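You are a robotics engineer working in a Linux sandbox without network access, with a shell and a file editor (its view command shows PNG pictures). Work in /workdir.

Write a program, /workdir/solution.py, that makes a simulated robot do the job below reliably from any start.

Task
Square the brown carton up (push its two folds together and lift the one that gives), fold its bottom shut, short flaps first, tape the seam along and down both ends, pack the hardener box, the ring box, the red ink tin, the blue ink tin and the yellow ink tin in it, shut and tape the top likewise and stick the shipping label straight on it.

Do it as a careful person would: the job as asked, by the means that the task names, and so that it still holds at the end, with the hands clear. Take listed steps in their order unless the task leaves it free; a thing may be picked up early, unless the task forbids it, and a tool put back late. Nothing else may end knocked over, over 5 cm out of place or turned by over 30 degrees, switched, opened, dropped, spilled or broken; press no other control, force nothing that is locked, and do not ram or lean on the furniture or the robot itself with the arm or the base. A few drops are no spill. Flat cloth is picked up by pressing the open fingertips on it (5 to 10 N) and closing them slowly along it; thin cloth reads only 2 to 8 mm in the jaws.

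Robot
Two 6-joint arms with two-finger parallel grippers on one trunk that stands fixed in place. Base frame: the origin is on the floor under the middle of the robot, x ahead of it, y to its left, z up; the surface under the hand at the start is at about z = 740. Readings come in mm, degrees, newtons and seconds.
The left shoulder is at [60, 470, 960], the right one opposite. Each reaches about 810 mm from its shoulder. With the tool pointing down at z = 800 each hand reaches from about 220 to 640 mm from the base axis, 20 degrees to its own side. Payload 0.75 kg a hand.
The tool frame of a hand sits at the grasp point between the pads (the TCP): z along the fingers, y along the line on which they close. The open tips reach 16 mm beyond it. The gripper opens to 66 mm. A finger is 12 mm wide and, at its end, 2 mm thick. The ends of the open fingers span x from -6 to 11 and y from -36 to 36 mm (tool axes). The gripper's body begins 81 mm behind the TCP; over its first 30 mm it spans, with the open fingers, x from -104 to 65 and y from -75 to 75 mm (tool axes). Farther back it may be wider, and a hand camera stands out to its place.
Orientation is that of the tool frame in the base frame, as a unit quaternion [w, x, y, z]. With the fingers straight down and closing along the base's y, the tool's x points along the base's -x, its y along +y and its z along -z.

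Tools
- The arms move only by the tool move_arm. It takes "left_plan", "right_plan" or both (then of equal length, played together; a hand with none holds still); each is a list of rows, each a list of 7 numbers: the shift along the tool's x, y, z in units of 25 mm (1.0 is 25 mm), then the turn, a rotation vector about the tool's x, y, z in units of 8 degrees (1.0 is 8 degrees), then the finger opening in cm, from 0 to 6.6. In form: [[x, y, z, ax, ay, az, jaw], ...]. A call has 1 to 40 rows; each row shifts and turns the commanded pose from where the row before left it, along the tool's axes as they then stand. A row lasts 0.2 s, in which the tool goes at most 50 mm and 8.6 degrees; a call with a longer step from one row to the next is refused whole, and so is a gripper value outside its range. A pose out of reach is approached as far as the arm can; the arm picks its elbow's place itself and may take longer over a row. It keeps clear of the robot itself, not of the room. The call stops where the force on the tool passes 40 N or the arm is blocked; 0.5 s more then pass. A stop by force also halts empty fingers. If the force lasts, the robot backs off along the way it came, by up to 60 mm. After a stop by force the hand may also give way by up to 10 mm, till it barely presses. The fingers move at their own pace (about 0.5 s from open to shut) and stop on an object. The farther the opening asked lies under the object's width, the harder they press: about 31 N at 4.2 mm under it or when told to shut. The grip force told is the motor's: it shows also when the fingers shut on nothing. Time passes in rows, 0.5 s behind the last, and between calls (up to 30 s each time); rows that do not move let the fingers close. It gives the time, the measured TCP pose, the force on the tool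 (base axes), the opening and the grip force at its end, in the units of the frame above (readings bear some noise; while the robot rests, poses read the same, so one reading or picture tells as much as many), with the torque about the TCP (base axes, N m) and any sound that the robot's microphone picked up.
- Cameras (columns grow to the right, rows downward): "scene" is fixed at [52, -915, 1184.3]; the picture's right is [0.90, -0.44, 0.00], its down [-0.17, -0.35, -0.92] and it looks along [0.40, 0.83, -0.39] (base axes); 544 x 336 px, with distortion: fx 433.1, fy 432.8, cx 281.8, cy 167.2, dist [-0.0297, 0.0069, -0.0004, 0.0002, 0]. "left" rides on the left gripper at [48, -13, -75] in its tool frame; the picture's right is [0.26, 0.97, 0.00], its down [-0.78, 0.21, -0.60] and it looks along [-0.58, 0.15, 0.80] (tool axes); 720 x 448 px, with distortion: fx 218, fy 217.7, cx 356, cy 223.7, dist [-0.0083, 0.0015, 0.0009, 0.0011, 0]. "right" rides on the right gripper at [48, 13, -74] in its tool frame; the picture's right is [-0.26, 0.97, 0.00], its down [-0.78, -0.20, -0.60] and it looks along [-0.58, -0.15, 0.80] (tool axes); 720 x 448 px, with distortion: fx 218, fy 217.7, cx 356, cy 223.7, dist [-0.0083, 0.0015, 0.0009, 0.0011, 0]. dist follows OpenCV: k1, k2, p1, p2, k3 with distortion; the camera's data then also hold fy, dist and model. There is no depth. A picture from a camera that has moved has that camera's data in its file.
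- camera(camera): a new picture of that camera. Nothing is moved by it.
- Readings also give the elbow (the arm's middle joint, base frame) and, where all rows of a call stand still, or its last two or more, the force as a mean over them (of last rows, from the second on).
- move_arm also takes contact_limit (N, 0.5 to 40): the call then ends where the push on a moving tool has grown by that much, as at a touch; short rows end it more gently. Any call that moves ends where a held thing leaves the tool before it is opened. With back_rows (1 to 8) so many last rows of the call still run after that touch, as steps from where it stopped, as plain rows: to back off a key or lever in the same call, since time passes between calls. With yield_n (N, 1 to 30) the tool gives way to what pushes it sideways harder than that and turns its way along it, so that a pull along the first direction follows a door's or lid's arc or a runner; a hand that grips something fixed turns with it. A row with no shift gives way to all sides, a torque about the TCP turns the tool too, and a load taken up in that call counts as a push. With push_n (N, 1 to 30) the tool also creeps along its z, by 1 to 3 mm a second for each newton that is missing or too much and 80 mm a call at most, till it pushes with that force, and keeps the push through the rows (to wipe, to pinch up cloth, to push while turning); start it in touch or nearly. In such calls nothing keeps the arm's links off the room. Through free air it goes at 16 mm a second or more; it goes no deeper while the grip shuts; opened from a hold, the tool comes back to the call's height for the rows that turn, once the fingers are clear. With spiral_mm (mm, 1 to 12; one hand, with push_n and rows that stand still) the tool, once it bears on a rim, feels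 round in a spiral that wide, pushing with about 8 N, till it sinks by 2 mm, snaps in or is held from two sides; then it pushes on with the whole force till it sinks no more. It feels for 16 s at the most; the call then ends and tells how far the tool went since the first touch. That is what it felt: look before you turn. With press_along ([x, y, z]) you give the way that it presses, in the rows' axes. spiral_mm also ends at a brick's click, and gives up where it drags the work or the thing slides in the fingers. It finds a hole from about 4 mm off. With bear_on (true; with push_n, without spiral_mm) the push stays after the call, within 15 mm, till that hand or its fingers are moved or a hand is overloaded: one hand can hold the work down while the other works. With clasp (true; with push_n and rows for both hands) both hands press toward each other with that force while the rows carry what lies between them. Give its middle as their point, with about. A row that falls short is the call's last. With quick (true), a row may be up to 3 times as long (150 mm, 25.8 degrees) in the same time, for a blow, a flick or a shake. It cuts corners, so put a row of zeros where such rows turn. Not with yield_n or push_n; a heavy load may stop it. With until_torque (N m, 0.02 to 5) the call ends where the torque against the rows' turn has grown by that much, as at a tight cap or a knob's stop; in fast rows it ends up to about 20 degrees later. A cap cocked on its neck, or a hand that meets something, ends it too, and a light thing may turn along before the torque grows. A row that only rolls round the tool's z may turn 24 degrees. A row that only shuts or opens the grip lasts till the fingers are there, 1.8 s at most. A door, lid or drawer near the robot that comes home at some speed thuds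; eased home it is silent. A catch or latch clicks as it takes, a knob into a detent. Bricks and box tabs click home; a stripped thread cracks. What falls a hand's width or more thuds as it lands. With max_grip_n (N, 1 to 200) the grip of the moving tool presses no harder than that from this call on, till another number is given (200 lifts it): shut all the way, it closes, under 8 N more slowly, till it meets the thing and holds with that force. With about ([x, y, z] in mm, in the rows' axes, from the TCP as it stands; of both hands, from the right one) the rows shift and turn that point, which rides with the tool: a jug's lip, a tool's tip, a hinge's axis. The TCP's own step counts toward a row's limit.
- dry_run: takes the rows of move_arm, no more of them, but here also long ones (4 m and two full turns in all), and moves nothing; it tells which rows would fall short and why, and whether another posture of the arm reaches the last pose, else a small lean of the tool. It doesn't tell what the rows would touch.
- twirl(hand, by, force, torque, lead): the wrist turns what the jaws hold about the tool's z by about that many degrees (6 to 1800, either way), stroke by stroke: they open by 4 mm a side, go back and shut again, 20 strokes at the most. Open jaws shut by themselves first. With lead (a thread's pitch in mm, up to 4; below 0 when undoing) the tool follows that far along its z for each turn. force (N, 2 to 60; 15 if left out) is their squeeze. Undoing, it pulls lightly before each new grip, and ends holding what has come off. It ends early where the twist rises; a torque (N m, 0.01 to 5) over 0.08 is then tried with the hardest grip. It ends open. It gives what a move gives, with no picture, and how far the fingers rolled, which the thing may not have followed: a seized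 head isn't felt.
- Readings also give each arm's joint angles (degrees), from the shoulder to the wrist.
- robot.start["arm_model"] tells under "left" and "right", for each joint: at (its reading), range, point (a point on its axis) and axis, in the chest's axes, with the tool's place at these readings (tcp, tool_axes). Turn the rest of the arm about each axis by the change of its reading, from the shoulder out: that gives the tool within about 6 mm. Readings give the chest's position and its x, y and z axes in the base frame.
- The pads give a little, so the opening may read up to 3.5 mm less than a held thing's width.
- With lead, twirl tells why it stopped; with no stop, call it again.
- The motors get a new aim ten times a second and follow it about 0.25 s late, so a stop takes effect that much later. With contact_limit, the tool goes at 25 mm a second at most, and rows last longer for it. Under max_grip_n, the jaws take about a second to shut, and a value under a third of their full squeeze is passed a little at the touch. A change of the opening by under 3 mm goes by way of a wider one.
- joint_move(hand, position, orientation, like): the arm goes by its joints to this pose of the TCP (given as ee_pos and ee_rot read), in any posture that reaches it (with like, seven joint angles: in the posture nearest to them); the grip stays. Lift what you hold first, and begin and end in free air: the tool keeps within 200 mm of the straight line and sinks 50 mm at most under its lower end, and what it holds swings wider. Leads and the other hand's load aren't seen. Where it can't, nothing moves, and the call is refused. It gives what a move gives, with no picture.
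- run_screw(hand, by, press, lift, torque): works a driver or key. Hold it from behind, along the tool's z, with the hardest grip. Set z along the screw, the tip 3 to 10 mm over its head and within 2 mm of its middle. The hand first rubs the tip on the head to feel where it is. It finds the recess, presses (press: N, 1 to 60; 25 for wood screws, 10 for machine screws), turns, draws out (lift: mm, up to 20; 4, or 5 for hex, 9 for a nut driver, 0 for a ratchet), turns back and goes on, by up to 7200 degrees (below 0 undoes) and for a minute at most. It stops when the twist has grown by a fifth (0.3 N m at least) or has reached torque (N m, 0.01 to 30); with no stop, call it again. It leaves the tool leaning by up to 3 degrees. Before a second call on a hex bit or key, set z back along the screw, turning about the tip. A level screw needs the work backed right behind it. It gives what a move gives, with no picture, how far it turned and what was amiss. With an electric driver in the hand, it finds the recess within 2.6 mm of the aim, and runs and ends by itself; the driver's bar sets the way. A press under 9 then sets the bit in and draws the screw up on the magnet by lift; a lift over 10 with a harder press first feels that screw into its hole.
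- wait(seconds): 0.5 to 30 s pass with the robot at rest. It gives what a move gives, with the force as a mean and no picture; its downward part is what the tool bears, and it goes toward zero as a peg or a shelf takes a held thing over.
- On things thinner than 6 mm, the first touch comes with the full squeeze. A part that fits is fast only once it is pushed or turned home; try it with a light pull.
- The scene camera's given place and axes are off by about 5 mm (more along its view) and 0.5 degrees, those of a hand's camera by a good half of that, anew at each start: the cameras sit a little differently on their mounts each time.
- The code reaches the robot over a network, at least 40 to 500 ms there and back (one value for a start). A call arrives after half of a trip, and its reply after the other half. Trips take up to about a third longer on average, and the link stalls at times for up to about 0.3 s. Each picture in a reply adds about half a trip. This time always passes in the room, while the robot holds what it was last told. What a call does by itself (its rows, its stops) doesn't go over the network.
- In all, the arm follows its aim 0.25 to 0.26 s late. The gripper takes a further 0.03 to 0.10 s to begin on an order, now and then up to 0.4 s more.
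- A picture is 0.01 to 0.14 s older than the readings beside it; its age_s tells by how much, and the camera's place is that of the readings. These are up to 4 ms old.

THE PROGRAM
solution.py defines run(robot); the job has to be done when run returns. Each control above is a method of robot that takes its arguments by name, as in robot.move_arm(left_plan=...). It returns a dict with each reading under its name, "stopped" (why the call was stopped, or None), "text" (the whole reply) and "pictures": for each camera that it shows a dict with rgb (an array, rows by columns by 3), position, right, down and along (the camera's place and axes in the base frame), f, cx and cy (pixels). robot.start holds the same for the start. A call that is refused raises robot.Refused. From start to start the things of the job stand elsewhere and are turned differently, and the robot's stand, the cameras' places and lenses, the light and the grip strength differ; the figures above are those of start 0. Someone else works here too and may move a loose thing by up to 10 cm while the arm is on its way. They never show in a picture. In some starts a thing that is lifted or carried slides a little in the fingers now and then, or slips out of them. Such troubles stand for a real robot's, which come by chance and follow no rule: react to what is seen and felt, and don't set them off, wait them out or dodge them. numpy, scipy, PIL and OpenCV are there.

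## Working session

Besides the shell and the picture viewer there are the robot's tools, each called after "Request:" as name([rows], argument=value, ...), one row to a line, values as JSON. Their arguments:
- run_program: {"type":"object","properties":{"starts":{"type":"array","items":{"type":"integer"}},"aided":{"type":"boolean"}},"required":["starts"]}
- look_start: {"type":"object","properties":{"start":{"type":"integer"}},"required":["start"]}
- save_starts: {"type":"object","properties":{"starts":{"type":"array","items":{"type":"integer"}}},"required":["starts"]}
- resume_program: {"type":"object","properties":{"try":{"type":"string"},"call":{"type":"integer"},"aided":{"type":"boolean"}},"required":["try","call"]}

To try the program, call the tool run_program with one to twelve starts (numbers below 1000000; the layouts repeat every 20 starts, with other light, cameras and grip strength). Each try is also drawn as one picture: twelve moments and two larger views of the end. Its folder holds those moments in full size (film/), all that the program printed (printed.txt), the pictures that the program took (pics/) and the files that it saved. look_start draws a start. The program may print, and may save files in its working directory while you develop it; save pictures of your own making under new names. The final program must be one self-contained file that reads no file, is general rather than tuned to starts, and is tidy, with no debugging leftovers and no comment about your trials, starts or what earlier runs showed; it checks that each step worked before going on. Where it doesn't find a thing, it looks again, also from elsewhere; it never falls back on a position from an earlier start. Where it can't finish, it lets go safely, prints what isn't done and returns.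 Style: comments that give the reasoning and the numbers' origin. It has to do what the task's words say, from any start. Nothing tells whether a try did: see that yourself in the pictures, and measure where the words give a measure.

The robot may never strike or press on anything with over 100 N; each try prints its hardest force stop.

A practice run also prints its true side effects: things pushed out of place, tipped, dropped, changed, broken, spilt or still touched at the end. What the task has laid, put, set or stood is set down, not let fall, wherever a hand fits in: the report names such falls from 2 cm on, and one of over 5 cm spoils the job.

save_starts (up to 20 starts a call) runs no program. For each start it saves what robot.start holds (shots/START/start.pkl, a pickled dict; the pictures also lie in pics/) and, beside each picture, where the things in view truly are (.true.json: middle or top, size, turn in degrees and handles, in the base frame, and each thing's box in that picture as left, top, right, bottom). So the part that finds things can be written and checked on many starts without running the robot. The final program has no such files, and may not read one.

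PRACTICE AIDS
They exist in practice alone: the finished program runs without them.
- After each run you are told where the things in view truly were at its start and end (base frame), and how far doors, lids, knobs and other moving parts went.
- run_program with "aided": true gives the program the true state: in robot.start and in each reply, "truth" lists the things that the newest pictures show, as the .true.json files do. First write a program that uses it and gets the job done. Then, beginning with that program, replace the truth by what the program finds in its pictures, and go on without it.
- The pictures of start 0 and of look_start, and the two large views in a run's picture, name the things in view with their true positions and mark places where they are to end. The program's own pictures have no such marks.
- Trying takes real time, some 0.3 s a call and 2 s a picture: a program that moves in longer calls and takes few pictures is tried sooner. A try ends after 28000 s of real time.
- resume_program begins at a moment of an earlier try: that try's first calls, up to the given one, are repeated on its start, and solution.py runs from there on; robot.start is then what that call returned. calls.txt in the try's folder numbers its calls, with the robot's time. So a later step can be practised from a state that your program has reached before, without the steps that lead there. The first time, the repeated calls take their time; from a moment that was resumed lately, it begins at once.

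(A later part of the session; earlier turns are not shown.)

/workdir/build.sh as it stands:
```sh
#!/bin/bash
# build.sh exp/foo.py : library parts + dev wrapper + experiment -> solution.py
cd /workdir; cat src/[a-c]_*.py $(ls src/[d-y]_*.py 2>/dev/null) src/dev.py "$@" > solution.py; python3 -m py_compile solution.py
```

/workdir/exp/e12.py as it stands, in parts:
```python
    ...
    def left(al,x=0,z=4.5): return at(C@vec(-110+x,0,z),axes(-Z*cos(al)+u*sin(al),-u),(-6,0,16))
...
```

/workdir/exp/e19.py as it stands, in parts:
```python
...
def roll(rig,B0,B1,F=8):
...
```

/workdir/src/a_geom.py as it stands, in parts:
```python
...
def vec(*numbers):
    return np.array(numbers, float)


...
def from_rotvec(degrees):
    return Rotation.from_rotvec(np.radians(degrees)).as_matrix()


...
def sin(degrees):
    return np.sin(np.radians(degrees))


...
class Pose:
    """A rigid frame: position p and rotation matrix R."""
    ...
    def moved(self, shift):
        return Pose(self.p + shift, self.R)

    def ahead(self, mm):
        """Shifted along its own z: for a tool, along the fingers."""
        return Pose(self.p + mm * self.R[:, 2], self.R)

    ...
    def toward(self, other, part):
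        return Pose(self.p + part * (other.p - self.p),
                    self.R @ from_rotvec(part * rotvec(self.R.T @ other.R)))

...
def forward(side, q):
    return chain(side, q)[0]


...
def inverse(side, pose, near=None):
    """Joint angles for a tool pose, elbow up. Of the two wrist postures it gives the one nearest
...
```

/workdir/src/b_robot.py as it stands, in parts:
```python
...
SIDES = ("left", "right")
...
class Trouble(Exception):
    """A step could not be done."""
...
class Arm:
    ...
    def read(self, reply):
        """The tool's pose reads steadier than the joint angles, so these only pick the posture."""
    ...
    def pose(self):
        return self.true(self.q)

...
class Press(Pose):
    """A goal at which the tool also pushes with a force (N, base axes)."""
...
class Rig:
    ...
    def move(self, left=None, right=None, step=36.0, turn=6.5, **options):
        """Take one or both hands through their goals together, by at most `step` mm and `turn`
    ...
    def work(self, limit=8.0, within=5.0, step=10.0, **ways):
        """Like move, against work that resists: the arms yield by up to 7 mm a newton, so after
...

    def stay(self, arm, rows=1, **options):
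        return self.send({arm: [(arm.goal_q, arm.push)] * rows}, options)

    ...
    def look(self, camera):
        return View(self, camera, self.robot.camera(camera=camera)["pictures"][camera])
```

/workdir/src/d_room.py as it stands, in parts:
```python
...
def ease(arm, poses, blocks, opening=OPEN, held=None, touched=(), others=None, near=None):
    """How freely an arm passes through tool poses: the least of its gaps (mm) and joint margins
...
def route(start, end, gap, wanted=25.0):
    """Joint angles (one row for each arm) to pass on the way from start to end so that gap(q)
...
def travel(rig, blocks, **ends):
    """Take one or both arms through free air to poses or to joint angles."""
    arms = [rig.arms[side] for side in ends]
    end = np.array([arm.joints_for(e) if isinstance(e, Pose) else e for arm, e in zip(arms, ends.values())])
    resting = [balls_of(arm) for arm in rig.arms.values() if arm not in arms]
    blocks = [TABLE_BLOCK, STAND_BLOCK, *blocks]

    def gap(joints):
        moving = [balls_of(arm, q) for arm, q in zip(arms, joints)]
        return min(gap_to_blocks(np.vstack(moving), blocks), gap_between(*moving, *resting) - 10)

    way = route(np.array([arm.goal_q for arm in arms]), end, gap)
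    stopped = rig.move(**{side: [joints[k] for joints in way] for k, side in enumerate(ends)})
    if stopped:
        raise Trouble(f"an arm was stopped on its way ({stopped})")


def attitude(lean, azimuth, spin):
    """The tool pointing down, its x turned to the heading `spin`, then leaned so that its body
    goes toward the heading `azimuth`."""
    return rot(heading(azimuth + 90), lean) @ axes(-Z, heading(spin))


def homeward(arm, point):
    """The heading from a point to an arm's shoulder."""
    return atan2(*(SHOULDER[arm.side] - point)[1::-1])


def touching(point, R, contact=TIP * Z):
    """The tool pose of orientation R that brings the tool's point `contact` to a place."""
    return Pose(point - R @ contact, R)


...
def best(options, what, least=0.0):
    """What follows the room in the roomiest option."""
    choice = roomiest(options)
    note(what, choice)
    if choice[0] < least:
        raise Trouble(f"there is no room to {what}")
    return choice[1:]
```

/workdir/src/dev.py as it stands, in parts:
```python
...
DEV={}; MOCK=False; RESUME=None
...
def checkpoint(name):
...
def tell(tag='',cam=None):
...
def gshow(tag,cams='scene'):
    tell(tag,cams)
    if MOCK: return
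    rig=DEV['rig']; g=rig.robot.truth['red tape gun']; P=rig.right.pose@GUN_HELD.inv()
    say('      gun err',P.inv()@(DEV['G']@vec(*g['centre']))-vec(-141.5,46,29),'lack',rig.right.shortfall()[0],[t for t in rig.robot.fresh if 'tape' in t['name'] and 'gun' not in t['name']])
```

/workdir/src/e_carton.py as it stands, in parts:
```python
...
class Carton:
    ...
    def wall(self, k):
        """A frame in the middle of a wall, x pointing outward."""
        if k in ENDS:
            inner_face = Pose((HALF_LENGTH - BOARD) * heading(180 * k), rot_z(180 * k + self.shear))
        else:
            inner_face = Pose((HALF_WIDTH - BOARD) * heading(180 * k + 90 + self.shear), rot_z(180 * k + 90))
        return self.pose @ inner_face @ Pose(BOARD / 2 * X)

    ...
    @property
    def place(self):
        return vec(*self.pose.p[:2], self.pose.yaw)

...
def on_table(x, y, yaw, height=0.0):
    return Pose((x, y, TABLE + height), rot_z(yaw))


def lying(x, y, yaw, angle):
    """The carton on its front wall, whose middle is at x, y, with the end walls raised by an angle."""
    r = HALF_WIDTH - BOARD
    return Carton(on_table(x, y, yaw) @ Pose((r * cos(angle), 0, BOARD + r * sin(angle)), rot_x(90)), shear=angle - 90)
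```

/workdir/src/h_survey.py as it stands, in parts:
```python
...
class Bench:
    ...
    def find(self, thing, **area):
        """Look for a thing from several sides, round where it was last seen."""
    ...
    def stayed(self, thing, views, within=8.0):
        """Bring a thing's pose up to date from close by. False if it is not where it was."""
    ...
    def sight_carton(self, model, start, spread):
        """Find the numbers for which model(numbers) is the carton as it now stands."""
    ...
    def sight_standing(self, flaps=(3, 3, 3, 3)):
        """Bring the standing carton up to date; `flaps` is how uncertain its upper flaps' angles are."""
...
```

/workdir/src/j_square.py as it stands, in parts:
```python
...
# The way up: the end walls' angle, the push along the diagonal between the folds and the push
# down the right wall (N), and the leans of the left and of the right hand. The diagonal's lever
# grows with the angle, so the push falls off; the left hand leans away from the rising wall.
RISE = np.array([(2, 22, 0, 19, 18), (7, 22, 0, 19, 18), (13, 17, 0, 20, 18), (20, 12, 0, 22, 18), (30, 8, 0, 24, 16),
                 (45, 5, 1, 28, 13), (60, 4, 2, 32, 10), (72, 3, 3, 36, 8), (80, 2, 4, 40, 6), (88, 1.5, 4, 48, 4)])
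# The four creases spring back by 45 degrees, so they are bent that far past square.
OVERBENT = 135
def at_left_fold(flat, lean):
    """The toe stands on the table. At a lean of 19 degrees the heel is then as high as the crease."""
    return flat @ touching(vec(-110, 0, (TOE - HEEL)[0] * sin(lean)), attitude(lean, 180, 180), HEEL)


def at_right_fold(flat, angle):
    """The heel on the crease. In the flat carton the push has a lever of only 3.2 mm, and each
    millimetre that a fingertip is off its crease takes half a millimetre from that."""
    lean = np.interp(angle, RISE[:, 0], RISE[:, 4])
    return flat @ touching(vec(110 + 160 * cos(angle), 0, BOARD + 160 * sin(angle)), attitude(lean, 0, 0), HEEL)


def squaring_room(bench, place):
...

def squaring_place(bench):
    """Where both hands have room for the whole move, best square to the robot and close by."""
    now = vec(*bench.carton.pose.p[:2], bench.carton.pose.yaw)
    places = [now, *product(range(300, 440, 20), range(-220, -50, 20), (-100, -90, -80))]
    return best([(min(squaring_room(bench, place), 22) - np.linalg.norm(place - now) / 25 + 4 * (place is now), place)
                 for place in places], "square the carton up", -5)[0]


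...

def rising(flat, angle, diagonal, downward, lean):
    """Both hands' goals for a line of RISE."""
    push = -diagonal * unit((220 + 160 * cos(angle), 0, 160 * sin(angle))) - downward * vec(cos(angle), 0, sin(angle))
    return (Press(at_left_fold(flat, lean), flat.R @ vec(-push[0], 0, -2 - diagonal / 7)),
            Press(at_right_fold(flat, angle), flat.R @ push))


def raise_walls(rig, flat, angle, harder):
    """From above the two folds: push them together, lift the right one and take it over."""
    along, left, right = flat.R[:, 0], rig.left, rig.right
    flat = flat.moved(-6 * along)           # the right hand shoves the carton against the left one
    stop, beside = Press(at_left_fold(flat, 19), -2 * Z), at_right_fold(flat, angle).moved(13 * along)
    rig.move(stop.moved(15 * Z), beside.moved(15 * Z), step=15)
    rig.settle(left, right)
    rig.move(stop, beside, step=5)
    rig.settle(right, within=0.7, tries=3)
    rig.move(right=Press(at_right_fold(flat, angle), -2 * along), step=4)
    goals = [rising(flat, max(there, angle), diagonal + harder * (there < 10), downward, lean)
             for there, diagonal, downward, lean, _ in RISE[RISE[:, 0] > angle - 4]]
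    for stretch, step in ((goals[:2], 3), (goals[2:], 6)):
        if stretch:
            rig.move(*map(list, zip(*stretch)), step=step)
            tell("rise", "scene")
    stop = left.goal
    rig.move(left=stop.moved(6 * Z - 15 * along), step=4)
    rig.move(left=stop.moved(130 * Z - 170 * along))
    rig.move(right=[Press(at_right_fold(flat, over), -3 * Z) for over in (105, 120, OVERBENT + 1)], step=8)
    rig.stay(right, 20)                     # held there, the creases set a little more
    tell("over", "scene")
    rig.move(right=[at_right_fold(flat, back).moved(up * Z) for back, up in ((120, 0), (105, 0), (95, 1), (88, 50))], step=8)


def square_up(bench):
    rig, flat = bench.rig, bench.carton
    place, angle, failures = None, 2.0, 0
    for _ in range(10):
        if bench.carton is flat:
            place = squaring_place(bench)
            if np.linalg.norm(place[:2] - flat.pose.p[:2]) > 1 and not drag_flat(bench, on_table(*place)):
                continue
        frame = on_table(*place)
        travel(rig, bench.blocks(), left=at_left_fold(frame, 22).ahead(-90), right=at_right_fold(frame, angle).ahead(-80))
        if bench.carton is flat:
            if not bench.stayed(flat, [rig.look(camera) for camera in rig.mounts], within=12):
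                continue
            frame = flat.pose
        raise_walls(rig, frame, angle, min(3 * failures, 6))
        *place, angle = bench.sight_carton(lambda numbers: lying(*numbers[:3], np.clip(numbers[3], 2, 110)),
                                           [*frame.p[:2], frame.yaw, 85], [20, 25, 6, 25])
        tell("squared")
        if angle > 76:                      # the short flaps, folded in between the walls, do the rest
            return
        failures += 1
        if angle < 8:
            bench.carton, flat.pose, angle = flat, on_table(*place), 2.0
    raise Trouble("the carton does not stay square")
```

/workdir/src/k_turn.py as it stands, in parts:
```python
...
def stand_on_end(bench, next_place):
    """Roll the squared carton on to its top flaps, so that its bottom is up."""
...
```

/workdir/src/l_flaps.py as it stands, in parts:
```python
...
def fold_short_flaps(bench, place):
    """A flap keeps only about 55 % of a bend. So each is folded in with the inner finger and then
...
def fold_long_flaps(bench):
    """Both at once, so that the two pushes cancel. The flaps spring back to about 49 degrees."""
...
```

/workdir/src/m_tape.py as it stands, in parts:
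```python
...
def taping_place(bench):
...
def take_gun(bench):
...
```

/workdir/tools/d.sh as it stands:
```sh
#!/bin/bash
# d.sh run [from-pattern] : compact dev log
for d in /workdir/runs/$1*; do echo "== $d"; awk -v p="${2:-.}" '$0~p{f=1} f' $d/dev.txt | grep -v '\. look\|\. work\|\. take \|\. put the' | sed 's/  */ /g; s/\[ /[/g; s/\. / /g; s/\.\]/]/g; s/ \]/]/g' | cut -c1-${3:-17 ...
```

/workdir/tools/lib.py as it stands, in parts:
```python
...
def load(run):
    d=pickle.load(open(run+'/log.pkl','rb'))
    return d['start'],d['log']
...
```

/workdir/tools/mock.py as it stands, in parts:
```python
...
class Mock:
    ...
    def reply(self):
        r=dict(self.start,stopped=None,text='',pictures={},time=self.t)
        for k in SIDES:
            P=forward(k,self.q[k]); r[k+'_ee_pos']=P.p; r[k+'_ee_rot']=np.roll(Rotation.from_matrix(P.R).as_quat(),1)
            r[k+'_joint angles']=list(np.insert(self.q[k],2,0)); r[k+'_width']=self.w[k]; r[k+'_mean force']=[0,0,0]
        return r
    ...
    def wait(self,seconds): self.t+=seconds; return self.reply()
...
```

```bash
cd /workdir; tools/d.sh 047_start14 'CHECKPOINT clear' 220 | head -30; echo; tools/d.sh 046_start0 | tail -12; cat exp/e13.py
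```

```text
== /workdir/runs/047_start14
[61 96s] CHECKPOINT clear wall=136
[61 96s]  square the carton up 16.83
[61 96s]  slide the carton along 11.41 P[-87 -5 21]z[0.44, 0.32, -0.84]y-144 [54 43 75 0 29 0]
[61 96s]  slide the carton along 24.50 P[201 -1 28]z[-0.03, 0.08, -1.0]y-68 [22 19 110 0 46 -0]
[65 102s]  carton 0.78 [-0.4 -1 0]
[74 113s]  carton 0.73 [-1.1 -4.5 0]
[82 123s] rise: L err[-0.4 -1.1 0.7] F[-3 18 4] w65 R err[-2.8 3.5 -2] F[4 -18 -2] w66 | C[414 -156 752] y-78.3 W 6/6 B 0 0 0? 0 T 0 -0 0? 0?
[84 132s] rise: L err[0.3 0.9 1.2] F[-2 6 9] w65 R err[2.5 -4.5 -1.2] F[-4 -4 2] w66 | C[399 -86 826] y-78.7 W 86/86 B 0 0 0? 0 T 0 -0 0? 0
[89 144s] over: L err[-2.3 -0.3 3] F[2 -1 -2] w65 R err[3.7 -3.7 -2.1] F[-3 -3 0] w66 | C[380 -58 778] y-82.2 W 26/26 B 0? 0 0? 0 T 0? 0 1 0
[94 152s]  carton 0.07 [396 -89 -81 83]
[94 152s]  carton 0.84 [371 16 -83 26]
[94 152s] squared: L err[-1.9 0.1 0.7] F[1 0 -2] w65 R err[-0.3 -6 0.4] F[4 -0 1] w66 | C[380 -58 778] y-82.2 W 26/26 B 0 0? 1 0 T 0 0? 1? 0
[105 170s] rise: L err[-7.4 -8 0.9] F[4 -3 -1] w65 R err[-3.4 8.7 1.1] F[-0 -0 -2] w66 | C[381 -59 778] y-83.8 W 25/25 B 0 0? 1? 0 T 0 0 1? 0
[106 175s] stopped: stopped in row 21 (left hand): the force on the tool passed its limit at 40 N (the readings are from after the stop); the commanded pose is now the measured one
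[107 175s] rise: L err[0 0 0] F[-1 1 6] w65 R err[0 0 0] F[1 2 0] w66 | C[381 -59 778] y-83.8 W 25/25 B 0 0? 1 0 T 0 0 1? 0
[112 187s] over: L err[-4.1 0.1 -1.1] F[2 -1 -2] w65 R err[5.8 -2.9 -3.3] F[-4 -7 -0] w66 | C[381 -59 778] y-83.8 W 25/25? B 0 0? 1 0 T 0 0? 1 0
[117 195s]  carton 0.18 [370 14 -84 87]
[117 195s]  carton 0.85 [372 15 -84 25]
[117 195s] squared: L err[-3.6 1.6 -0.5] F[0 0 -4] w65 R err[0 -5 -0.5] F[4 2 2] w66 | C[381 -59 778] y-83.8 W 25/25 B 0 0 1? 0 T 0? 0 1? 0
[128 214s] rise: L err[-3.4 -2.7 1.9] F[1 1 -1] w65 R err[-0.1 3.7 1.4] F[-0 -3 -1] w66 | C[378 -37 803] y-83.5 W 47/47 B 0 0 1? 0? T 0 0 1? 0
[129 219s] stopped: stopped in row 21 (left hand): the force on the tool passed its limit at 42 N (the readings are from after the stop); the commanded pose is now the measured one
[130 219s] rise: L err[0 0 0] F[2 0 5] w65 R err[0 0 0] F[3 2 4] w66 | C[376 10 836] y-84.5 W 93/93 B 0 0 1? 0? T 0 0 1? 0
[135 231s] over: L err[-4.6 -1 1.2] F[1 -1 -1] w65 R err[2.5 -3.5 -7.5] F[-3 -5 0] w66 | C[376 20 788] y-84.8 W 33/33 B 0 0 1? 0 T 0? 0 1? 0
[140 239s]  carton 0.07 [376 11 -81 89]
[140 239s]  carton 0.78 [370 88 -85 33]
[140 239s] squared: L err[-3.5 3.7 -0.9] F[-0 -0 -2] w65 R err[1.3 -5.7 -3.4] F[5 2 1] w66 | C[376 20 788] y-84.8 W 33/33 B 0 0 1? 0 T 0? 0 1? 0
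[142 246s] stopped: stopped in row 5 (left hand): the force on the tool passed its limit at 40 N (the readings are from after the stop); the commanded pose is now the measured one
[143 248s] stopped: stopped in row 7 (left hand): the force on the tool passed its limit at 48 N (the readings are from after the stop); the commanded pose is now the measured one
[145 252s] stopped: stopped in row 11 (left hand): the force on the tool passed its limit at 41 N (the readings are from after the stop); the commanded pose is now the measured one

[139 200s] tips [-111.8 -0 9.3] [122.8 -0.3 161.5]
[143 205s] a105: L err[-3.3 2.8 -1.3] F[2 -3 -1] w65 R err[1.2 -3.8 2.1] F[-3 -3 7] w66 | C[347 -169 822] y-81.5 W 101/101 B 0 -0 0? 0 T 0? -0 0? 0
[143 205s] tips [-283.3 -2.7 137.2] [72.7 0.7 160]
[145 207s] a120: L err[-3.5 3 -1.4] F[2 -3 -1] w65 R err[0.6 1.8 3.2] F[-3 0 9] w66 | C[343 -147 814] y-81.7 W 118/118 B 0 -0 0? 0 T 0? -0 0? 0
[145 207s] tips [-283.5 -2.9 137.1] [28.4 1.2 145.2]
[147 209s] a135: L err[-3.6 3.2 -1.4] F[3 -3 -2] w65 R err[2.6 -6.9 1.6] F[-5 -6 11] w66 | C[343 -144 807] y-81.5 W 118/135 B 0 -0 0 0 T 0? -0 0 0
[147 209s] tips [-283.7 -3 137.1] [4.3 1.7 118.1]
[149 210s] a140: L err[-3.6 3.3 -1.4] F[3 -3 -2] w65 R err[7.6 -9.2 11.8] F[-5 -11 25] w66 | C[346 -135 800] y-81.7 W 135/135 B 0? -0 0 0 T 0? -0 0 0
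[149 210s] tips [-283.8 -3 137.1] [-2.1 6.5 118]
[154 218s]  carton 0.88 [348 -198 -81 82]
[154 218s] squared: L err[-5.8 3.3 -3.2] F[1 0 -2] w65 R err[-3.7 -5 -3] F[3 -1 2] w66 | C[351 -210 823] y-81.5 W 82/82 B 0 -0 0? 0 T 0? -0 0? 0
[155 220s] CHECKPOINT square wall=47

RESUME='018_start4/ck_a90.pkl'
def at(p,R,c): return Pose(p-R@vec(*c),R)
def main(rig,st):
    L,R=rig.left,rig.right
    C=Pose([382,-200,740],rot_z(-90)); u=C.R[:,0]
    def right(a,ar,dx=0): return at(C@vec(dx+111+160*cos(a),0,160*sin(a)+8*max(cos(a),0)+2),axes(-Z*cos(ar)-u*sin(ar),u),(-9,0,6))
    P=L.goal
    rig.move(left=P.moved(-15*u+3*Z),step=4); tell(rig,'left off','scene')
    rig.move(left=[P.moved(-60*u+60*Z),Swing(Pose([330,200,980],DOWN))]); tell(rig,'left away','scene')
    for a,N,dx in ((105,3,0),(120,1,0),(135,1,10),(150,1,30),(165,1,50)):
        rig.move(right=Press(right(a,-25,dx),-N*Z),step=10); tell(rig,f'a{a}','scene')
    checkpoint(rig,'flat')
    for a in (150,130,110,95,80):
        rig.move(right=right(a,-25,50).moved(6*Z),step=10); tell(rig,f'a{a}','scene')
    rig.move(right=right(70,-25,50).moved(40*Z),step=10); tell(rig,f'free','scene')
    rig.robot.wait(seconds=20); tell(rig,'later','scene')
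    checkpoint(rig,'free')
```

```bash
cd /workdir; ls runs/047_start14 | head -80 | tr '\n' ' '; ls runs/046_start0 | tr '\n' ' '; cat tools/mont.py
```

```text
c002_left.png c003_right.png c005_left.png c006_right.png c008_left.png c009_right.png c011_left.png c012_right.png c014_left.png c015_right.png c017_left.png c018_right.png c020_left.png c021_right.png c023_left.png c024_right.png c025_scene.png c028_left.png c043_left.png c063_left.png c064_right.png c065_scene.png c072_left.png c073_right.png c074_scene.png c082_scene.png c084_scene.png c089_scene.png c092_left.png c093_right.png c094_scene.png c105_scene.png c107_scene.png c112_scene.png c115_left.png c116_right.png c117_scene.png c128_scene.png c130_scene.png c135_scene.png c138_left.png c139_right.png c140_scene.png c146_scene.png c148_scene.png calls.txt ck_clear.pkl ck_survey.pkl dev.txt film film.png log.pkl pics printed.txt solution.py c117_scene.png c119_scene.png c121_scene.png c123_scene.png c125_scene.png c127_scene.png c129_scene.png c131_scene.png c133_scene.png c135_scene.png c137_scene.png c139_scene.png c143_scene.png c145_scene.png c147_scene.png c149_scene.png c152_left.png c153_right.png c154_scene.png calls.txt ck_square.pkl dev.txt film film.png log.pkl pics printed.txt solution.py #!/usr/bin/env python3
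"""mont.py out cols scale files...  (file may be name:x0,y0,x1,y1 for a crop; suffix @r rotates 180)"""
import sys,os
from PIL import Image,ImageDraw
out,cols,sc=sys.argv[1],int(sys.argv[2]),float(sys.argv[3])
ims=[]
for f in sys.argv[4:]:
    rot=f.endswith('@r'); f=f[:-2] if rot else f
    crop=None
    if ':' in f: f,c=f.split(':'); crop=tuple(map(int,c.split(',')))
    im=Image.open(f).convert('RGB')
    if crop: im=im.crop(crop)
    if rot: im=im.rotate(180)
    im=im.resize((int(im.width*sc),int(im.height*sc)),Image.LANCZOS)
    ImageDraw.Draw(im).text((3,3),os.path.basename(f)[:-4],fill=(255,255,0))
    ims.append(im)
w=max(i.width for i in ims);h=max(i.height for i in ims)
M=Image.new('RGB',(w*cols,h*((len(ims)+cols-1)//cols)))
for k,i in enumerate(ims): M.paste(i,(k%cols*w,k//cols*h))
M.save(out)
```

```bash
cd /workdir; python3 tools/mont.py tmp/m.png 2 2.2 runs/047_start14/c084_scene.png:150,40,400,260 runs/047_start14/c089_scene.png:150,40,400,260 runs/046_start0/c139_scene.png:150,40,400,260 runs/046_start0/c145_scene.png:150,40,400,260; tools/d.sh 046_start0 | head -30 | cut -c1-170; cat exp/p3.py
```

```text
== /workdir/runs/046_start0
[117 182s] down: L err[-1.8 2.2 -0.1] F[-4 9 8] w64 R err[-0.1 -0.4 0.4] F[3 -0 -3] w66 | C[364 -274 746] y-81.1 W 2/2 B 0 -0 0? 0? T 0 -0 0? 0?
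[117 182s] tips [-112.6 -1.6 3.5] [283.2 -0 9.5]
[119 184s] met: L err[-1.8 2.1 -0.1] F[-5 8 9] w64 R err[-1 1.5 0.3] F[3 -0 -2] w66 | C[363 -267 746] y-81.1 W 2/2 B 0 -0 0? 0 T 0 -0 0? 0?
[119 184s] tips [-112.5 -1.6 3.5] [268.2 -0.8 9.4]
[121 186s] pushed: L err[-1.6 0.8 0.1] F[-3 20 8] w65 R err[-3.9 5.8 -0.4] F[3 -17 -1] w66 | C[361 -263 746] y-81.1 W 2/2 B 0 -0 0? 0 T 0 -0 0? 0?
[121 186s] tips [-111.1 -1.5 3.8] [263.5 -3.1 8.7]
[123 188s] a7.0: L err[-1.6 0.3 0] F[-2 20 8] w65 R err[-3.8 5.2 -2.8] F[4 -16 -3] w66 | C[361 -264 752] y-81.1 W 6/6 B 0 -0 0? 0 T 0 -0 0? 0?
[123 188s] tips [-110.7 -1.6 3.7] [263 -3.1 20.2]
[125 189s] a13.0: L err[-1.3 -1.2 0.2] F[4 6 4] w65 R err[-4.7 3 -2.6] F[3 -13 -1] w66 | C[361 -264 760] y-81.1 W 12/12 B 0 -0 0? 0 T 0 -0 0? 0?
[125 189s] tips [-109.1 -1.5 4.1] [262.2 -4.3 36.9]
[127 190s] a20.0: L err[-1.3 -1 0.3] F[4 2 3] w65 R err[-4.2 1.3 -1.6] F[1 -9 -2] w66 | C[361 -262 770] y-81.1 W 16/16 B 0 -0 0? 0 T 0 -0 0? 0?
[127 190s] tips [-109.3 -1.4 4.5] [258.4 -4.2 56.6]
[129 191s] a30.0: L err[-1.1 -0.6 0.1] F[3 -2 3] w65 R err[-1.6 -4.8 -0.8] F[3 -9 0] w66 | C[360 -260 784] y-81.1 W 16/16 B 0 -0 0? 0 T 0 -0 0? 0?
[129 191s] tips [-109.7 -1.2 4.8] [253.2 -2.2 82.6]
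[131 193s] a45.0: L err[-1.4 -0.3 0.4] F[2 0 4] w65 R err[-2 -0.3 -0.2] F[0 -4 -2] w66 | C[358 -245 802] y-81.2 W 42/42 B 0 -0 0? 0 T 0 -0 0? 0?
[131 193s] tips [-110 -1.4 5.8] [223.2 -2.1 116.4]
[133 195s] a60.0: L err[-1.5 -0 0.4] F[2 2 4] w65 R err[-3.1 -1.4 -0.6] F[-1 -2 -2] w66 | C[356 -229 815] y-81.4 W 58/58 B 0 -0 0? 0 T 0 -0 0? 0?
[133 195s] tips [-110.3 -1.4 6.4] [191 -3.3 141.4]
[135 197s] a72.0: L err[-1.5 0.7 0.8] F[2 -1 2] w65 R err[-2 -2.8 -2.4] F[0 -3 -2] w66 | C[353 -214 821] y-81.2 W 70/70 B 0 -0 0? 0 T 0 -0 0? 0?
[135 197s] tips [-111 -1.2 7.5] [162.1 -2.5 153.2]
[137 198s] a80.0: L err[-1.2 0.9 0.7] F[1 1 4] w65 R err[-1.8 -5.2 -2.3] F[-2 -4 -0] w66 | C[351 -205 824] y-81.8 W 78/78 B 0 -0 0? 0 T 0 -0 0? 0
[137 198s] tips [-111.2 -1 8] [142.8 -2.5 158.7]
[139 200s] a88.0: L err[-0.4 1.7 0.9] F[-2 6 8] w65 R err[0.7 -6.9 -1.8] F[-3 -4 4] w66 | C[350 -195 826] y-81.8 W 85/85 B 0 -0 0? 0? T 0 -0 0? 0
[139 200s] tips [-111.8 -0 9.3] [122.8 -0.3 161.5]
[143 205s] a105: L err[-3.3 2.8 -1.3] F[2 -3 -1] w65 R err[1.2 -3.8 2.1] F[-3 -3 7] w66 | C[347 -169 822] y-81.5 W 101/101 B 0 -0 0? 0 T 0? -0 0? 0
[143 205s] tips [-283.3 -2.7 137.2] [72.7 0.7 160]
[145 207s] a120: L err[-3.5 3 -1.4] F[2 -3 -1] w65 R err[0.6 1.8 3.2] F[-3 0 9] w66 | C[343 -147 814] y-81.7 W 118/118 B 0 -0 0? 0 T 0? -0 0? 0
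[145 207s] tips [-283.5 -2.9 137.1] [28.4 1.2 145.2]
[147 209s] a135: L err[-3.6 3.2 -1.4] F[3 -3 -2] w65 R err[2.6 -6.9 1.6] F[-5 -6 11] w66 | C[343 -144 807] y-81.5 W 118/135 B 0 -0 0 0 T 0? -0 0 0

RESUME='042_start0/ck_above.pkl'
def main(bench):
    rig=bench.rig; frame=bench.carton.pose
    raise_walls(rig, frame, 2, 0)
    bench.sight_carton(lambda numbers: lying(*numbers), [*frame.p[:2], frame.yaw, 90], [20, 30, 8, 25]); tell('squared'); checkpoint('square')
```

View /workdir/tmp/m.png

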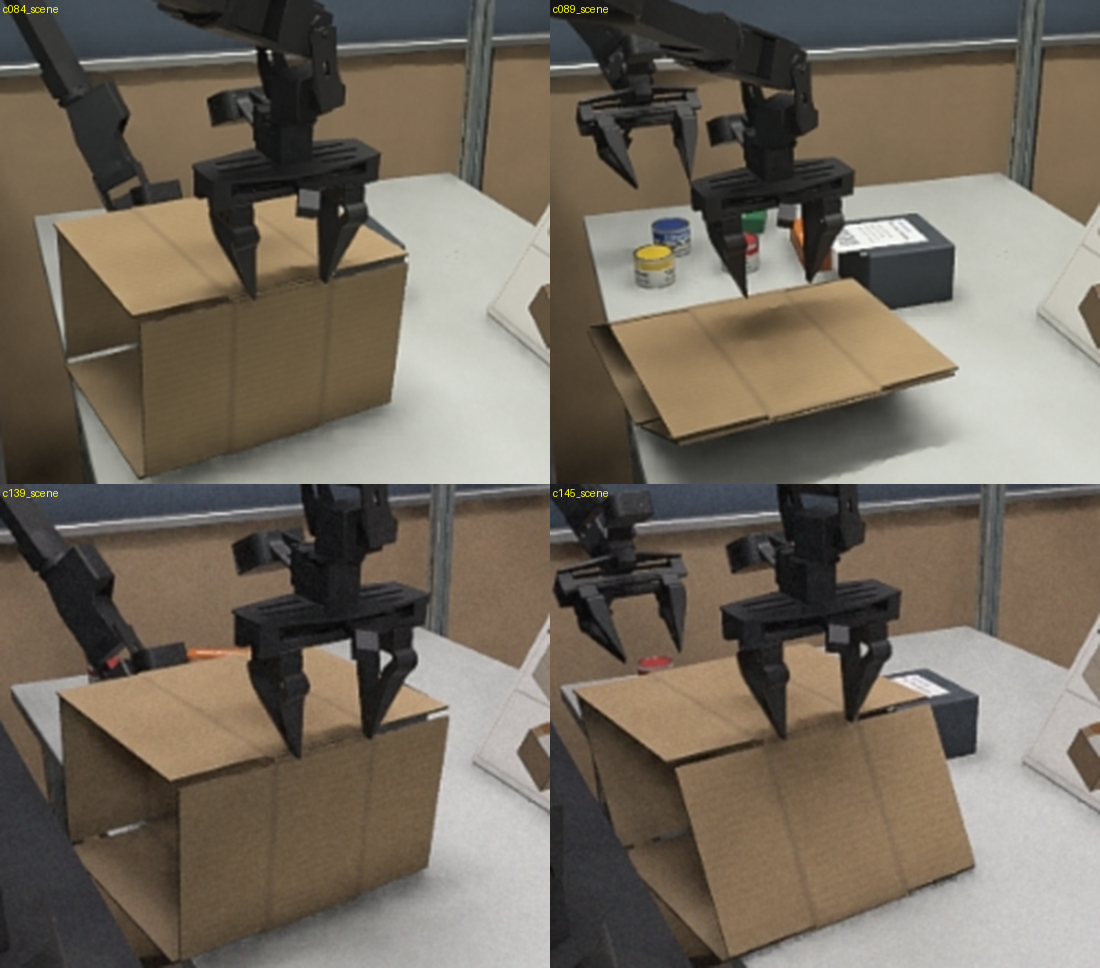

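```bash
cd /workdir; cat > tmp/stops.py <<'E'
import pickle,glob,numpy as np,sys
np.set_printoptions(precision=0,suppress=True,linewidth=200)
for f in sorted(glob.glob('runs/*/log.pkl')):
    try: L=pickle.load(open(f,'rb'))['log']
    except Exception as e: continue
    for e in L:
        r=e['reply']; s=r.get('stopped') or ''
        if 'force on the tool' in s or 'posture' in r.get('text',''):
            side='left' if 'left hand' in (s or r['text'][:200]) else 'right'
            print(f[5:16],e['n'],side,(s or r['text'])[:20],s[s.find('limit'):][:14],np.delete(r[side+'_joint angles'],2),np.array(r[side+'_ee_pos']))
E
python3 tmp/stops.py
```

```text
007_start4/ 16 left stopped in row 3 (le limit at 41 N  [ 51.  50.  74.  21.  41. -58.] [387.  -6. 755.]
007_start4/ 27 left stopped in row 3 (le limit at 40 N  [ 52.  56.  60.   9.  54. -48.] [398. -11. 755.]
007_start4/ 39 left stopped in row 3 (le limit at 40 N  [ 47.  52.  73.  37.  39. -75.] [408. -12. 754.]
019_start4/ 45 left stopped in row 3 (le limit at 40 N  [  51.   57.   72.   74.   31. -104.] [380. -83. 754.]
020_start4/ 55 right stopped in row 4 (ri limit at 49 N  [ 46.  30.  86. -18.  84. -37.] [ 388. -223.  877.]
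020_start4/ 57 right stopped in row 5 (ri limit at 50 N  [ 46.  30.  87. -19.  83. -36.] [ 388. -223.  877.]
020_start4/ 60 right stopped in row 4 (ri limit at 47 N  [ 46.  28.  89. -19.  81. -37.] [ 387. -223.  878.]
045_start0/ 125 left stopped in row 4 (le limit at 40 N  [58. 49. 79. 34. 24. 43.] [340. -68. 763.]
047_start10 120 right stopped in row 18 (r limit at 45 N  [ 52.  23.  93.  -2.  63. -32.] [ 339. -125.  880.]
047_start10 129 right time: 261.6
left_ee_  [  13.    8.  110.   32.    1. -102.] [ 586. -344. 1018.]
047_start14 106 left stopped in row 21 (l limit at 40 N  [  34.   32.  125.  111.   38. -152.] [351. 134. 778.]
047_start14 129 left stopped in row 21 (l limit at 42 N  [  33.   32.  124.  108.   37. -150.] [360. 140. 776.]
047_start14 142 left stopped in row 5 (le limit at 40 N  [ 33.  21. 120.  37.  28. -82.] [368. 204. 800.]
047_start14 143 left stopped in row 7 (le limit at 48 N  [ 33.  21. 121.  39.  27. -84.] [369. 203. 801.]
047_start14 145 left stopped in row 11 (l limit at 41 N  [ 32.  21. 122.  49.  26. -95.] [371. 200. 801.]
047_start14 147 left stopped in row 9 (le limit at 40 N  [  29.   22.  125.   67.   27. -115.] [372. 202. 801.]
```

```bash
cd /workdir; cat > tmp/t20.py <<'E'
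exec(open('tools/lib.py').read())
import pickle,glob
np.set_printoptions(precision=1,suppress=True,linewidth=200)
L=pickle.load(open('runs/047_start10/log.pkl','rb'))['log']
e=[e for e in L if e['n']==129][0]; p=[e for e in L if e['n']==128][0]
print([l for l in e['reply']['text'].split('\n') if 'reach' in l])
r=p['reply']; s='right'
q=np.delete(r[s+'_joint angles'],2); P=forward(s,q); print(q)
for row in e['kw']['right_plan'][:16]:
    P=P@Pose(np.array(row[:3])*25,from_rotvec(np.array(row[3:6])*8)); q=inverse(s,P,q); print(q,P.p)
# all sign changes of q5 in logs
for f in sorted(glob.glob('runs/*/log.pkl')):
    try: L=pickle.load(open(f,'rb'))['log']
    except Exception: continue
    last={}
    for e in L:
        for s in SIDES:
            if s+'_joint angles' in e['reply']:
                q=np.delete(e['reply'][s+'_joint angles'],2)
                if s in last and last[s][4]*q[4]<0 and not f.startswith(('runs/040','runs/041')): print(f[5:16],e['n'],s,last[s][3:],q[3:],len(e['kw'].get(s+'_plan',[])))
                last[s]=q
E
python3 tmp/t20.py 2>&1 | head -70
```

```text
["right hand out of reach, approached as far as the arm can: row 11 (row 11: the arm can't take that pose from this posture; short by 15.0 mm and 1.0 degrees)"]
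[  3.7 -10.5 110.1  40.4  82.  -96.2]
[  5.1  -7.7 109.3  38.   74.  -94.7] [ 384.4 -322.2 1045.2]
[  6.1  -6.  108.7  36.   66.2 -94. ] [ 413.5 -324.5 1036.8]
[  7.   -4.4 108.5  33.9  58.4 -93.2] [ 440.1 -327.6 1028.1]
[  8.   -2.7 108.3  31.9  50.6 -92.6] [ 465.8 -330.9 1021.7]
[  8.9  -1.1 108.1  29.9  42.8 -91.9] [ 490.5 -333.9 1017.9]
[  9.9   0.5 107.9  27.9  35.  -91.4] [ 513.9 -336.4 1016.5]
[ 10.8   2.2 107.8  26.2  27.2 -91. ] [ 535.7 -337.9 1017.7]
[ 11.8   3.8 107.6  24.7  19.4 -91. ] [ 555.6 -338.2 1021.2]
[ 12.7   5.4 107.4  24.3  11.7 -92. ] [ 573.6 -336.9 1026.8]
[ 13.7   7.1 107.2  30.8   4.  -99.8] [ 589.1 -333.9 1034.3]
[ 13.    9.  111.3 -17.1  -1.7 -54.4] [ 585.8 -347.1  999.3]
[ 12.7  10.9 114.4   1.9  -6.9 -75.9] [ 582.7 -353.3  974. ]
[ 12.4  12.9 117.6   0.6 -12.2 -77.2] [ 577. -357.  950.]
[ 12.1  14.8 120.7  -2.5 -17.5 -76.5] [ 568.9 -358.4  927.2]
[ 11.8  16.7 123.8  -6.3 -22.8 -75.3] [ 558.1 -357.4  905.5]
[ 11.5  18.6 126.9 -10.3 -28.1 -73.8] [ 544.7 -354.3  885. ]
016_start4/ 2 right [ 0.  86.5 51.3] [  1.  -53.6  90.4] 15
026_start4/ 87 left [-51.2  16.7   4.9] [-110.2  -30.9   85.2] 9
028_start4/ 97 right [-130.2  -96.7   88.3] [-23.1  56.6  20. ] 40
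```

```bash
cd /workdir; python3 - <<'E'
import re
p='src/j_square.py'; s=open(p).read()
s=s.replace('''# down the right wall (N), and the leans of the left and of the right hand. The diagonal's lever
# grows with the angle, so the push falls off; the left hand leans away from the rising wall.
RISE = np.array([(2, 22, 0, 19, 18), (7, 22, 0, 19, 18), (13, 17, 0, 20, 18), (20, 12, 0, 22, 18), (30, 8, 0, 24, 16),
                 (45, 5, 1, 28, 13), (60, 4, 2, 32, 10), (72, 3, 3, 36, 8), (80, 2, 4, 40, 6), (88, 1.5, 4, 48, 4)])''','''# down the right wall (N), and the leans of the left and of the right hand. The diagonal's lever
# grows with the angle, so its push falls off. The push down the wall, well over the joints'
# friction, keeps the fingertips in the crease. The left hand leans away from the rising wall.
RISE = np.array([(2, 22, 0, 19, 18), (7, 22, 0, 19, 18), (13, 17, 0, 20, 18), (20, 10, 3, 22, 18), (30, 7, 5, 24, 18),
                 (45, 4, 7, 28, 17), (60, 3, 9, 32, 15), (72, 2.5, 10, 36, 13), (80, 2, 10, 40, 10), (88, 1.5, 10, 48, 8)])''')
a=s.index('def squaring_place'); b=s.index('def rising')
s=s[:a]+'''def squaring_place(bench, now):
    """Where both hands have room for the whole move, best square to the robot and close by."""
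    places = [now, *product(range(300, 440, 20), range(-220, -50, 20), (-100, -90, -80))]
    return best([(min(squaring_room(bench, place), 22) - np.linalg.norm(place - now) / 25 + 4 * (place is now), vec(*place))
                 for place in places], "square the carton up", -5)[0]


def drag_flat(bench, start, target, height):
    """Slide the flat carton along with a hand on each half: fingertips grip better than the table.
    Gives both hands' joint angles above it, and a function that does the move from there."""
    rig, blocks = bench.rig, bench.blocks(bench.carton)
    grips, above = {}, {}
    for arm, x, z in ((rig.left, -80, 8), (rig.right, 200, 12)):
        options = []
        for y, lean, spin in product((0, -40, 40), (5, 20, 33), (0, 180)):
            azimuth = homeward(arm, start @ vec(x, y, z)) - start.yaw
            grip = touching(vec(x, y, z), attitude(lean, azimuth, azimuth + spin))
            room, q = ease(arm, [(start @ grip).moved((70 + height) * Z), start @ grip, target @ grip], blocks)
            options.append((min(room, 25) - lean / 10 - abs(y) / 20 - spin / 100, grip, q))
        grips[arm.side], above[arm.side] = best(options, "slide the carton along", -5)
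    travel(rig, bench.blocks(), **above)
    if not height and not bench.stayed(bench.carton, [rig.look(camera) for camera in rig.mounts], within=15):
        return False
    rig.move(step=12, **{side: [(start @ grip).moved(5 * Z), Press(start @ grip, -5 * Z)] for side, grip in grips.items()})
    rig.work(limit=4, within=13, **{side: [Press(start.toward(target, part) @ grip, -5 * Z) for part in (0.3, 0.65, 1)]
                                   for side, grip in grips.items()})
    rig.move(step=12, **{arm.side: [arm.pose, arm.pose.moved((60 + height) * Z)] for arm in rig.arms.values()})
    return True


'''.replace('''
    Gives both hands' joint angles above it, and a function that does the move from there."""''','''
    It may stand open by a height. False if it was no longer in its place."""''')+s[b:]
a=s.index('    stop = left.goal')
s=s[:a]+'''    stop = left.goal
    rig.move(left=stop.moved(6 * Z - 15 * along), step=4)
    rig.move(left=stop.moved(130 * Z - 170 * along))
    tell("alone", "scene")
    rig.move(right=[Press(at_right_fold(flat, over), -push * Z) for over, push in ((100, 10), (115, 7))], step=6)
    tell("115", "scene")
    rig.move(right=Press(at_right_fold(flat, OVERBENT), -4 * Z), step=3)
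    rig.stay(right, 20)                     # held there, the creases set a little more
    tell("over", "scene")
    rig.move(right=[at_right_fold(flat, back).moved(up * Z) for back, up in ((120, 0), (105, 0), (95, 1), (88, 50))], step=8)


def square_up(bench):
    rig, flat = bench.rig, bench.carton
    place, angle, failures = None, 2.0, 0

    def sight(place, angle):
        *place, angle = bench.sight_carton(lambda numbers: lying(*numbers[:3], np.clip(numbers[3], 2, 110)),
                                           [*place, angle], [20, 25, 6, 25])
        return vec(*place), max(angle, 2.0)

    for _ in range(10):
        untouched = bench.carton is flat
        now = flat.place if untouched else place
        place = squaring_place(bench, now)
        if np.abs(place - now).max() > 1:
            if not drag_flat(bench, on_table(*now), on_table(*place), 0 if untouched else 160 * sin(angle)):
                continue
            flat.pose = on_table(*place)
            if not untouched:
                place, angle = sight(place, angle)
        frame = on_table(*place)
        travel(rig, bench.blocks(), left=at_left_fold(frame, 22 + angle / 3).ahead(-90), right=at_right_fold(frame, angle).ahead(-80))
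        if untouched:
            if not bench.stayed(flat, [rig.look(camera) for camera in rig.mounts], within=12):
                continue
            place = flat.place
        raise_walls(rig, on_table(*place), angle, min(3 * failures, 6))
        place, angle = sight(place, 85)
        tell("squared")
        if angle > 74:                      # the short flaps, folded in between the walls, do the rest
            return
        failures += 1
    raise Trouble("the carton does not stay square")
'''
open(p,'w').write(s)

p='src/d_room.py'; s=open(p).read()
old=s[s.index('    way = route(np.array'):s.index('def attitude')]
s=s.replace(old,'''    def follow(way):
        stopped = rig.move(**{side: [joints[k] for joints in way] for k, side in enumerate(ends)})
        if stopped:
            raise Trouble(f"an arm was stopped on its way ({stopped})")

    way = [np.array([arm.goal_q for arm in arms])]
    for then in route(way[0], end, gap):
        # Rows cannot take a wrist through straight, so that bit is gone by the joints.
        now = way[-1]
        straight = now[:, 4] / (now[:, 4] - then[:, 4] + 1e-9)
        for k in np.argsort(straight):
            if 0 < straight[k] < 1:
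                margin = 7 / abs(now[k, 4] - then[k, 4])
                before, after = (now + np.clip(straight[k] + m, 0, 1) * (then - now) for m in (-margin, margin))
                follow([*way[1:], before])
                rig.by_joints(arms[k], after[k])
                way = [before, after]
        way.append(then)
    follow(way[1:])


''')
open(p,'w').write(s)
p='src/b_robot.py'; s=open(p).read()
s=s.replace('''    def stay(self''','''    def by_joints(self, arm, q):
        arm.aim, arm.goal_q = forward(arm.side, q), q
        arm.read(self.robot.joint_move(hand=arm.side, position=arm.aim.p.tolist(), like=np.insert(q, 2, 0).tolist(),
                                       orientation=np.roll(Rotation.from_matrix(arm.aim.R).as_quat(), 1).tolist()))

    def stay(self''')
open(p,'w').write(s)
E
cat src/g_things.py | sed -n 1,60p; cat tools/mock.py tools/mock_extra.py; grep -n "PAD" src/*.py | head -3
```

```text
# ----------------------------------------------------------------------------------------------
# The things on the table
# ----------------------------------------------------------------------------------------------

def slab(x, y, z):
    return corners(block(Pose(), x, y, z))


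def flat_solids():
    """The flat carton. Its frame sits on the table under the middle of the front wall, x from the
    left fold (-110) to the right one (270). The two end walls slope by 2 degrees. Its dark cut
    edges make it look 0.8 mm larger all round than it is."""
    solids, rim = [], 0.8 * CUBE * (1, 1, 0)
    for left, length, z, rise, hinge in ((-110, 220, 0, 0, LONG_HINGE), (50, 220, 8.8, 0, LONG_HINGE),
                                         (-110, 160, 3.5, 5.3, SHORT_HINGE), (110, 160, 0, 5.3, SHORT_HINGE)):
        frame = Pose((left, 0, z), rot_y(-atan2(rise, length)))
        solids += [frame @ (slab((0, length), (-hinge, hinge), (0, BOARD)) + rim),
                   frame @ (slab((BOARD, length - BOARD), (-hinge - FLAP, hinge + FLAP), (0, BOARD)) + rim)]
    return solids


FLAT = flat_solids()


class Thing:
    """A rigid thing. `looks` lists its paints, each with the solids that wear it; `body` lists
    the extents of the blocks that it fills. Its frame sits under it, on what it stands on."""

    def __init__(self, name, looks, body, yaws=(0,)):
        self.name, self.looks, self.body, self.yaws = name, looks, body, yaws
        self.pose = None

    @property
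    def blocks(self):
        return [block(self.pose, *extents) for extents in self.body]

    @property
    def size(self):
        return np.ptp(np.array(self.body[0], float), axis=1)

    def fitted(self, views, pose, blocks=(), spread=(15, 15, 0, 0, 0, 10), **options):
        """Its pose near a given one, and how well that agrees with the views. `spread` is how far
        it may lie off along and about the base's axes."""
        spread = np.array(spread, float) * [1, 1, 1, 1, 1, len(self.yaws) > 1]
        free = spread > 0

        def placed(numbers):
            change = np.zeros(6)
            change[free] = numbers
            return pose.moved(change[:3]).turned(from_rotvec(change[3:]))

        numbers, agreement = fit(
            lambda numbers: [(views, paint, [placed(numbers) @ s for s in solids]) for paint, solids in self.looks],
            np.zeros(free.sum()), spread[free], [STAND_BLOCK, *blocks], **options)
        return placed(numbers), agreement

    def sought(self, views, blocks=(), **area):
        """Its pose anywhere in an area of the table, and how well that agrees with the views."""
#!/usr/bin/env python3
"""mock.py starts... : run solution.py on a purely kinematic robot with blind perception."""
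import sys,os,pickle,json,glob,time
os.environ['OMP_NUM_THREADS']='1'
os.makedirs('/workdir/tmp/mock',exist_ok=True); os.chdir('/workdir/tmp/mock')
g={'__name__':'sol'}; exec(compile(open('/workdir/solution.py').read(),'/workdir/solution.py','exec'),g); g['MOCK']=True; globals().update({k:v for k,v in g.items() if not k.startswith('__')})
class Mock:
    class Refused(Exception): pass
    def __init__(self,s):
        self.start=pickle.load(open(f'/workdir/shots/{s}/start.pkl','rb')); self.t=0; self.pics=0; self.calls=0
        self.q={k:np.delete(self.start[k+'_joint angles'],2) for k in SIDES}; self.aim={k:Arm(k,self.start).aim for k in SIDES}; self.w={k:66 for k in SIDES}
        if g.get('RESUME'):
            d,dev=thaw(g['RESUME'])
            for k,a in dev['rig'].arms.items(): self.q[k]=a.q; self.aim[k]=a.aim; self.w[k]=a.width
    def reply(self):
        r=dict(self.start,stopped=None,text='',pictures={},time=self.t)
        for k in SIDES:
            P=forward(k,self.q[k]); r[k+'_ee_pos']=P.p; r[k+'_ee_rot']=np.roll(Rotation.from_matrix(P.R).as_quat(),1)
            r[k+'_joint angles']=list(np.insert(self.q[k],2,0)); r[k+'_width']=self.w[k]; r[k+'_mean force']=[0,0,0]
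        return r
    def move_arm(self,**kw):
        for k in SIDES:
            if k+'_plan' in kw: self.q[k]=DEV['rig'].arms[k].goal_q; self.w[k]=kw[k+'_plan'][-1][6]*10
        self.t+=0.8+0.2*len(kw.get('left_plan') or kw['right_plan']); self.calls+=1
        return self.reply()
    def wait(self,seconds): self.t+=seconds; return self.reply()
    def camera(self,camera): self.pics+=1; return dict(self.reply(),pictures={camera:self.start['pictures'][camera]})
def survey(b):
    D=pickle.load(open(f'/workdir/tmp/things{s}.pkl','rb')); b.table=Pose(*D['table']); b.carton.pose=on_table(*pickle.load(open(f'/workdir/tmp/cal{s}.pkl','rb'))['flat'])
    D['hardener box'],D['ring box']=D['h'],D['r']
    for t in (b.gun,b.feeder,b.leaflet,*b.items): t.pose=Pose(*D[t.name])
    travel(b.rig,UNKNOWN,**{k:Pose(v[-1][:3],attitude(*v[-1][3:])) for k,v in SURVEY.items()})
Bench.survey=survey; g['fit']=lambda parts,start,*a,**k:(np.array(start,float),1.0); g['holds']=lambda *a:True
Rig.look=lambda rig,c: rig.robot.camera(camera=c) and None
exec(open('/workdir/tools/mock_extra.py').read())
quiet='-q' in sys.argv
if quiet:
    def note(what,vals):
        if what!='look' and ' ' in what and isinstance(vals[0],float) and vals[0]<6 and vals[0]!=1: print('    low:',what,'%.1f'%vals[0])
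    g['note']=note; g['say']=lambda *a:None
for s in [int(a) for a in sys.argv[1:] if a!='-q'] or [4]:
    m=Mock(s); t=time.time(); g['run'](m); print(s,'mock: robot time %.0f s, %d calls, %d pics, cpu %.1f s'%(m.t,m.calls,m.pics,time.time()-t),flush=True)
g['holds_gun']=lambda *a:True
src/i_items.py:7:PAD = vec(2, 0, 8)      # the point between the fingers that is brought to an item's middle
src/i_items.py:12:    return touching(max(item.size[2] - 12, 15) * Z, attitude(lean, spin, spin), PAD)
src/k_turn.py:14:    tool = touching((PAD - corner)[0] * Z, axes(-X * cos(lean) - Z * sin(lean), -Z), corner)
```

```bash
cd /workdir; python3 - <<'E'
p='src/d_room.py'; s=open(p).read()
old=s[s.index('    way = [np.array([arm.goal_q'):s.index('def attitude')]
s=s.replace(old,'''    now, way = np.array([arm.goal_q for arm in arms]), []
    for then in route(now, end, gap):
        # Rows cannot take a wrist through straight, so that bit is gone by the joints.
        bend = then[:, 4] - now[:, 4] + 1e-9
        straight, done = -now[:, 4] / bend, np.zeros((len(arms), 1))
        for k in np.argsort(straight):
            if 0 < straight[k] < 1:
                done = np.maximum(done, straight[k] - 7 / abs(bend[k]))
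                follow([*way, now + done * (then - now)])
                done[k], way = min(straight[k] + 7 / abs(bend[k]), 1), []
                rig.by_joints(arms[k], (now + done * (then - now))[k])
        now, way = then, [*way, then]
    follow(way)


''')
open(p,'w').write(s)
p='src/g_things.py'; s=open(p).read()
if 'def place(' not in s:
    s=s.replace('''    @property
    def size(self):''','''    @property
    def place(self):
        return vec(*self.pose.p[:2], self.pose.yaw)

    @property
    def size(self):''',1)
open(p,'w').write(s)
p='tools/mock.py'; s=open(p).read()
if 'joint_move' not in s:
    s=s.replace("    def wait(","    def joint_move(self,hand,like,**k): self.q[hand]=np.delete(like,2); self.t+=1; return self.reply()\n    def wait(")
open(p,'w').write(s)
E
grep -n "by_joints" src/*.py; grep -c "untouched" src/j_square.py
cat > exp/p5.py <<'E'

RESUME='047_start14/ck_clear.pkl'
def main(bench):
    square_up(bench); checkpoint('square')
    place=DEV['place']=taping_place(bench); stand_on_end(bench,place); checkpoint('stood')
    fold_short_flaps(bench,place); bench.sight_standing((15,15,5,5)); checkpoint('short')
    fold_long_flaps(bench); bench.sight_standing((1,1,15,15)); checkpoint('long')
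    take_gun(bench); gshow('gun','scene right'); checkpoint('gun')
E
./build.sh exp/p5.py; python3 tools/mock.py -q 14
```

```text
src/b_robot.py:223:    def by_joints(self, arm, q):
src/d_room.py:179:                rig.by_joints(arms[k], (now + done * (then - now))[k])
5
14 mock: robot time 161 s, 62 calls, 20 pics, cpu 6.4 s
```

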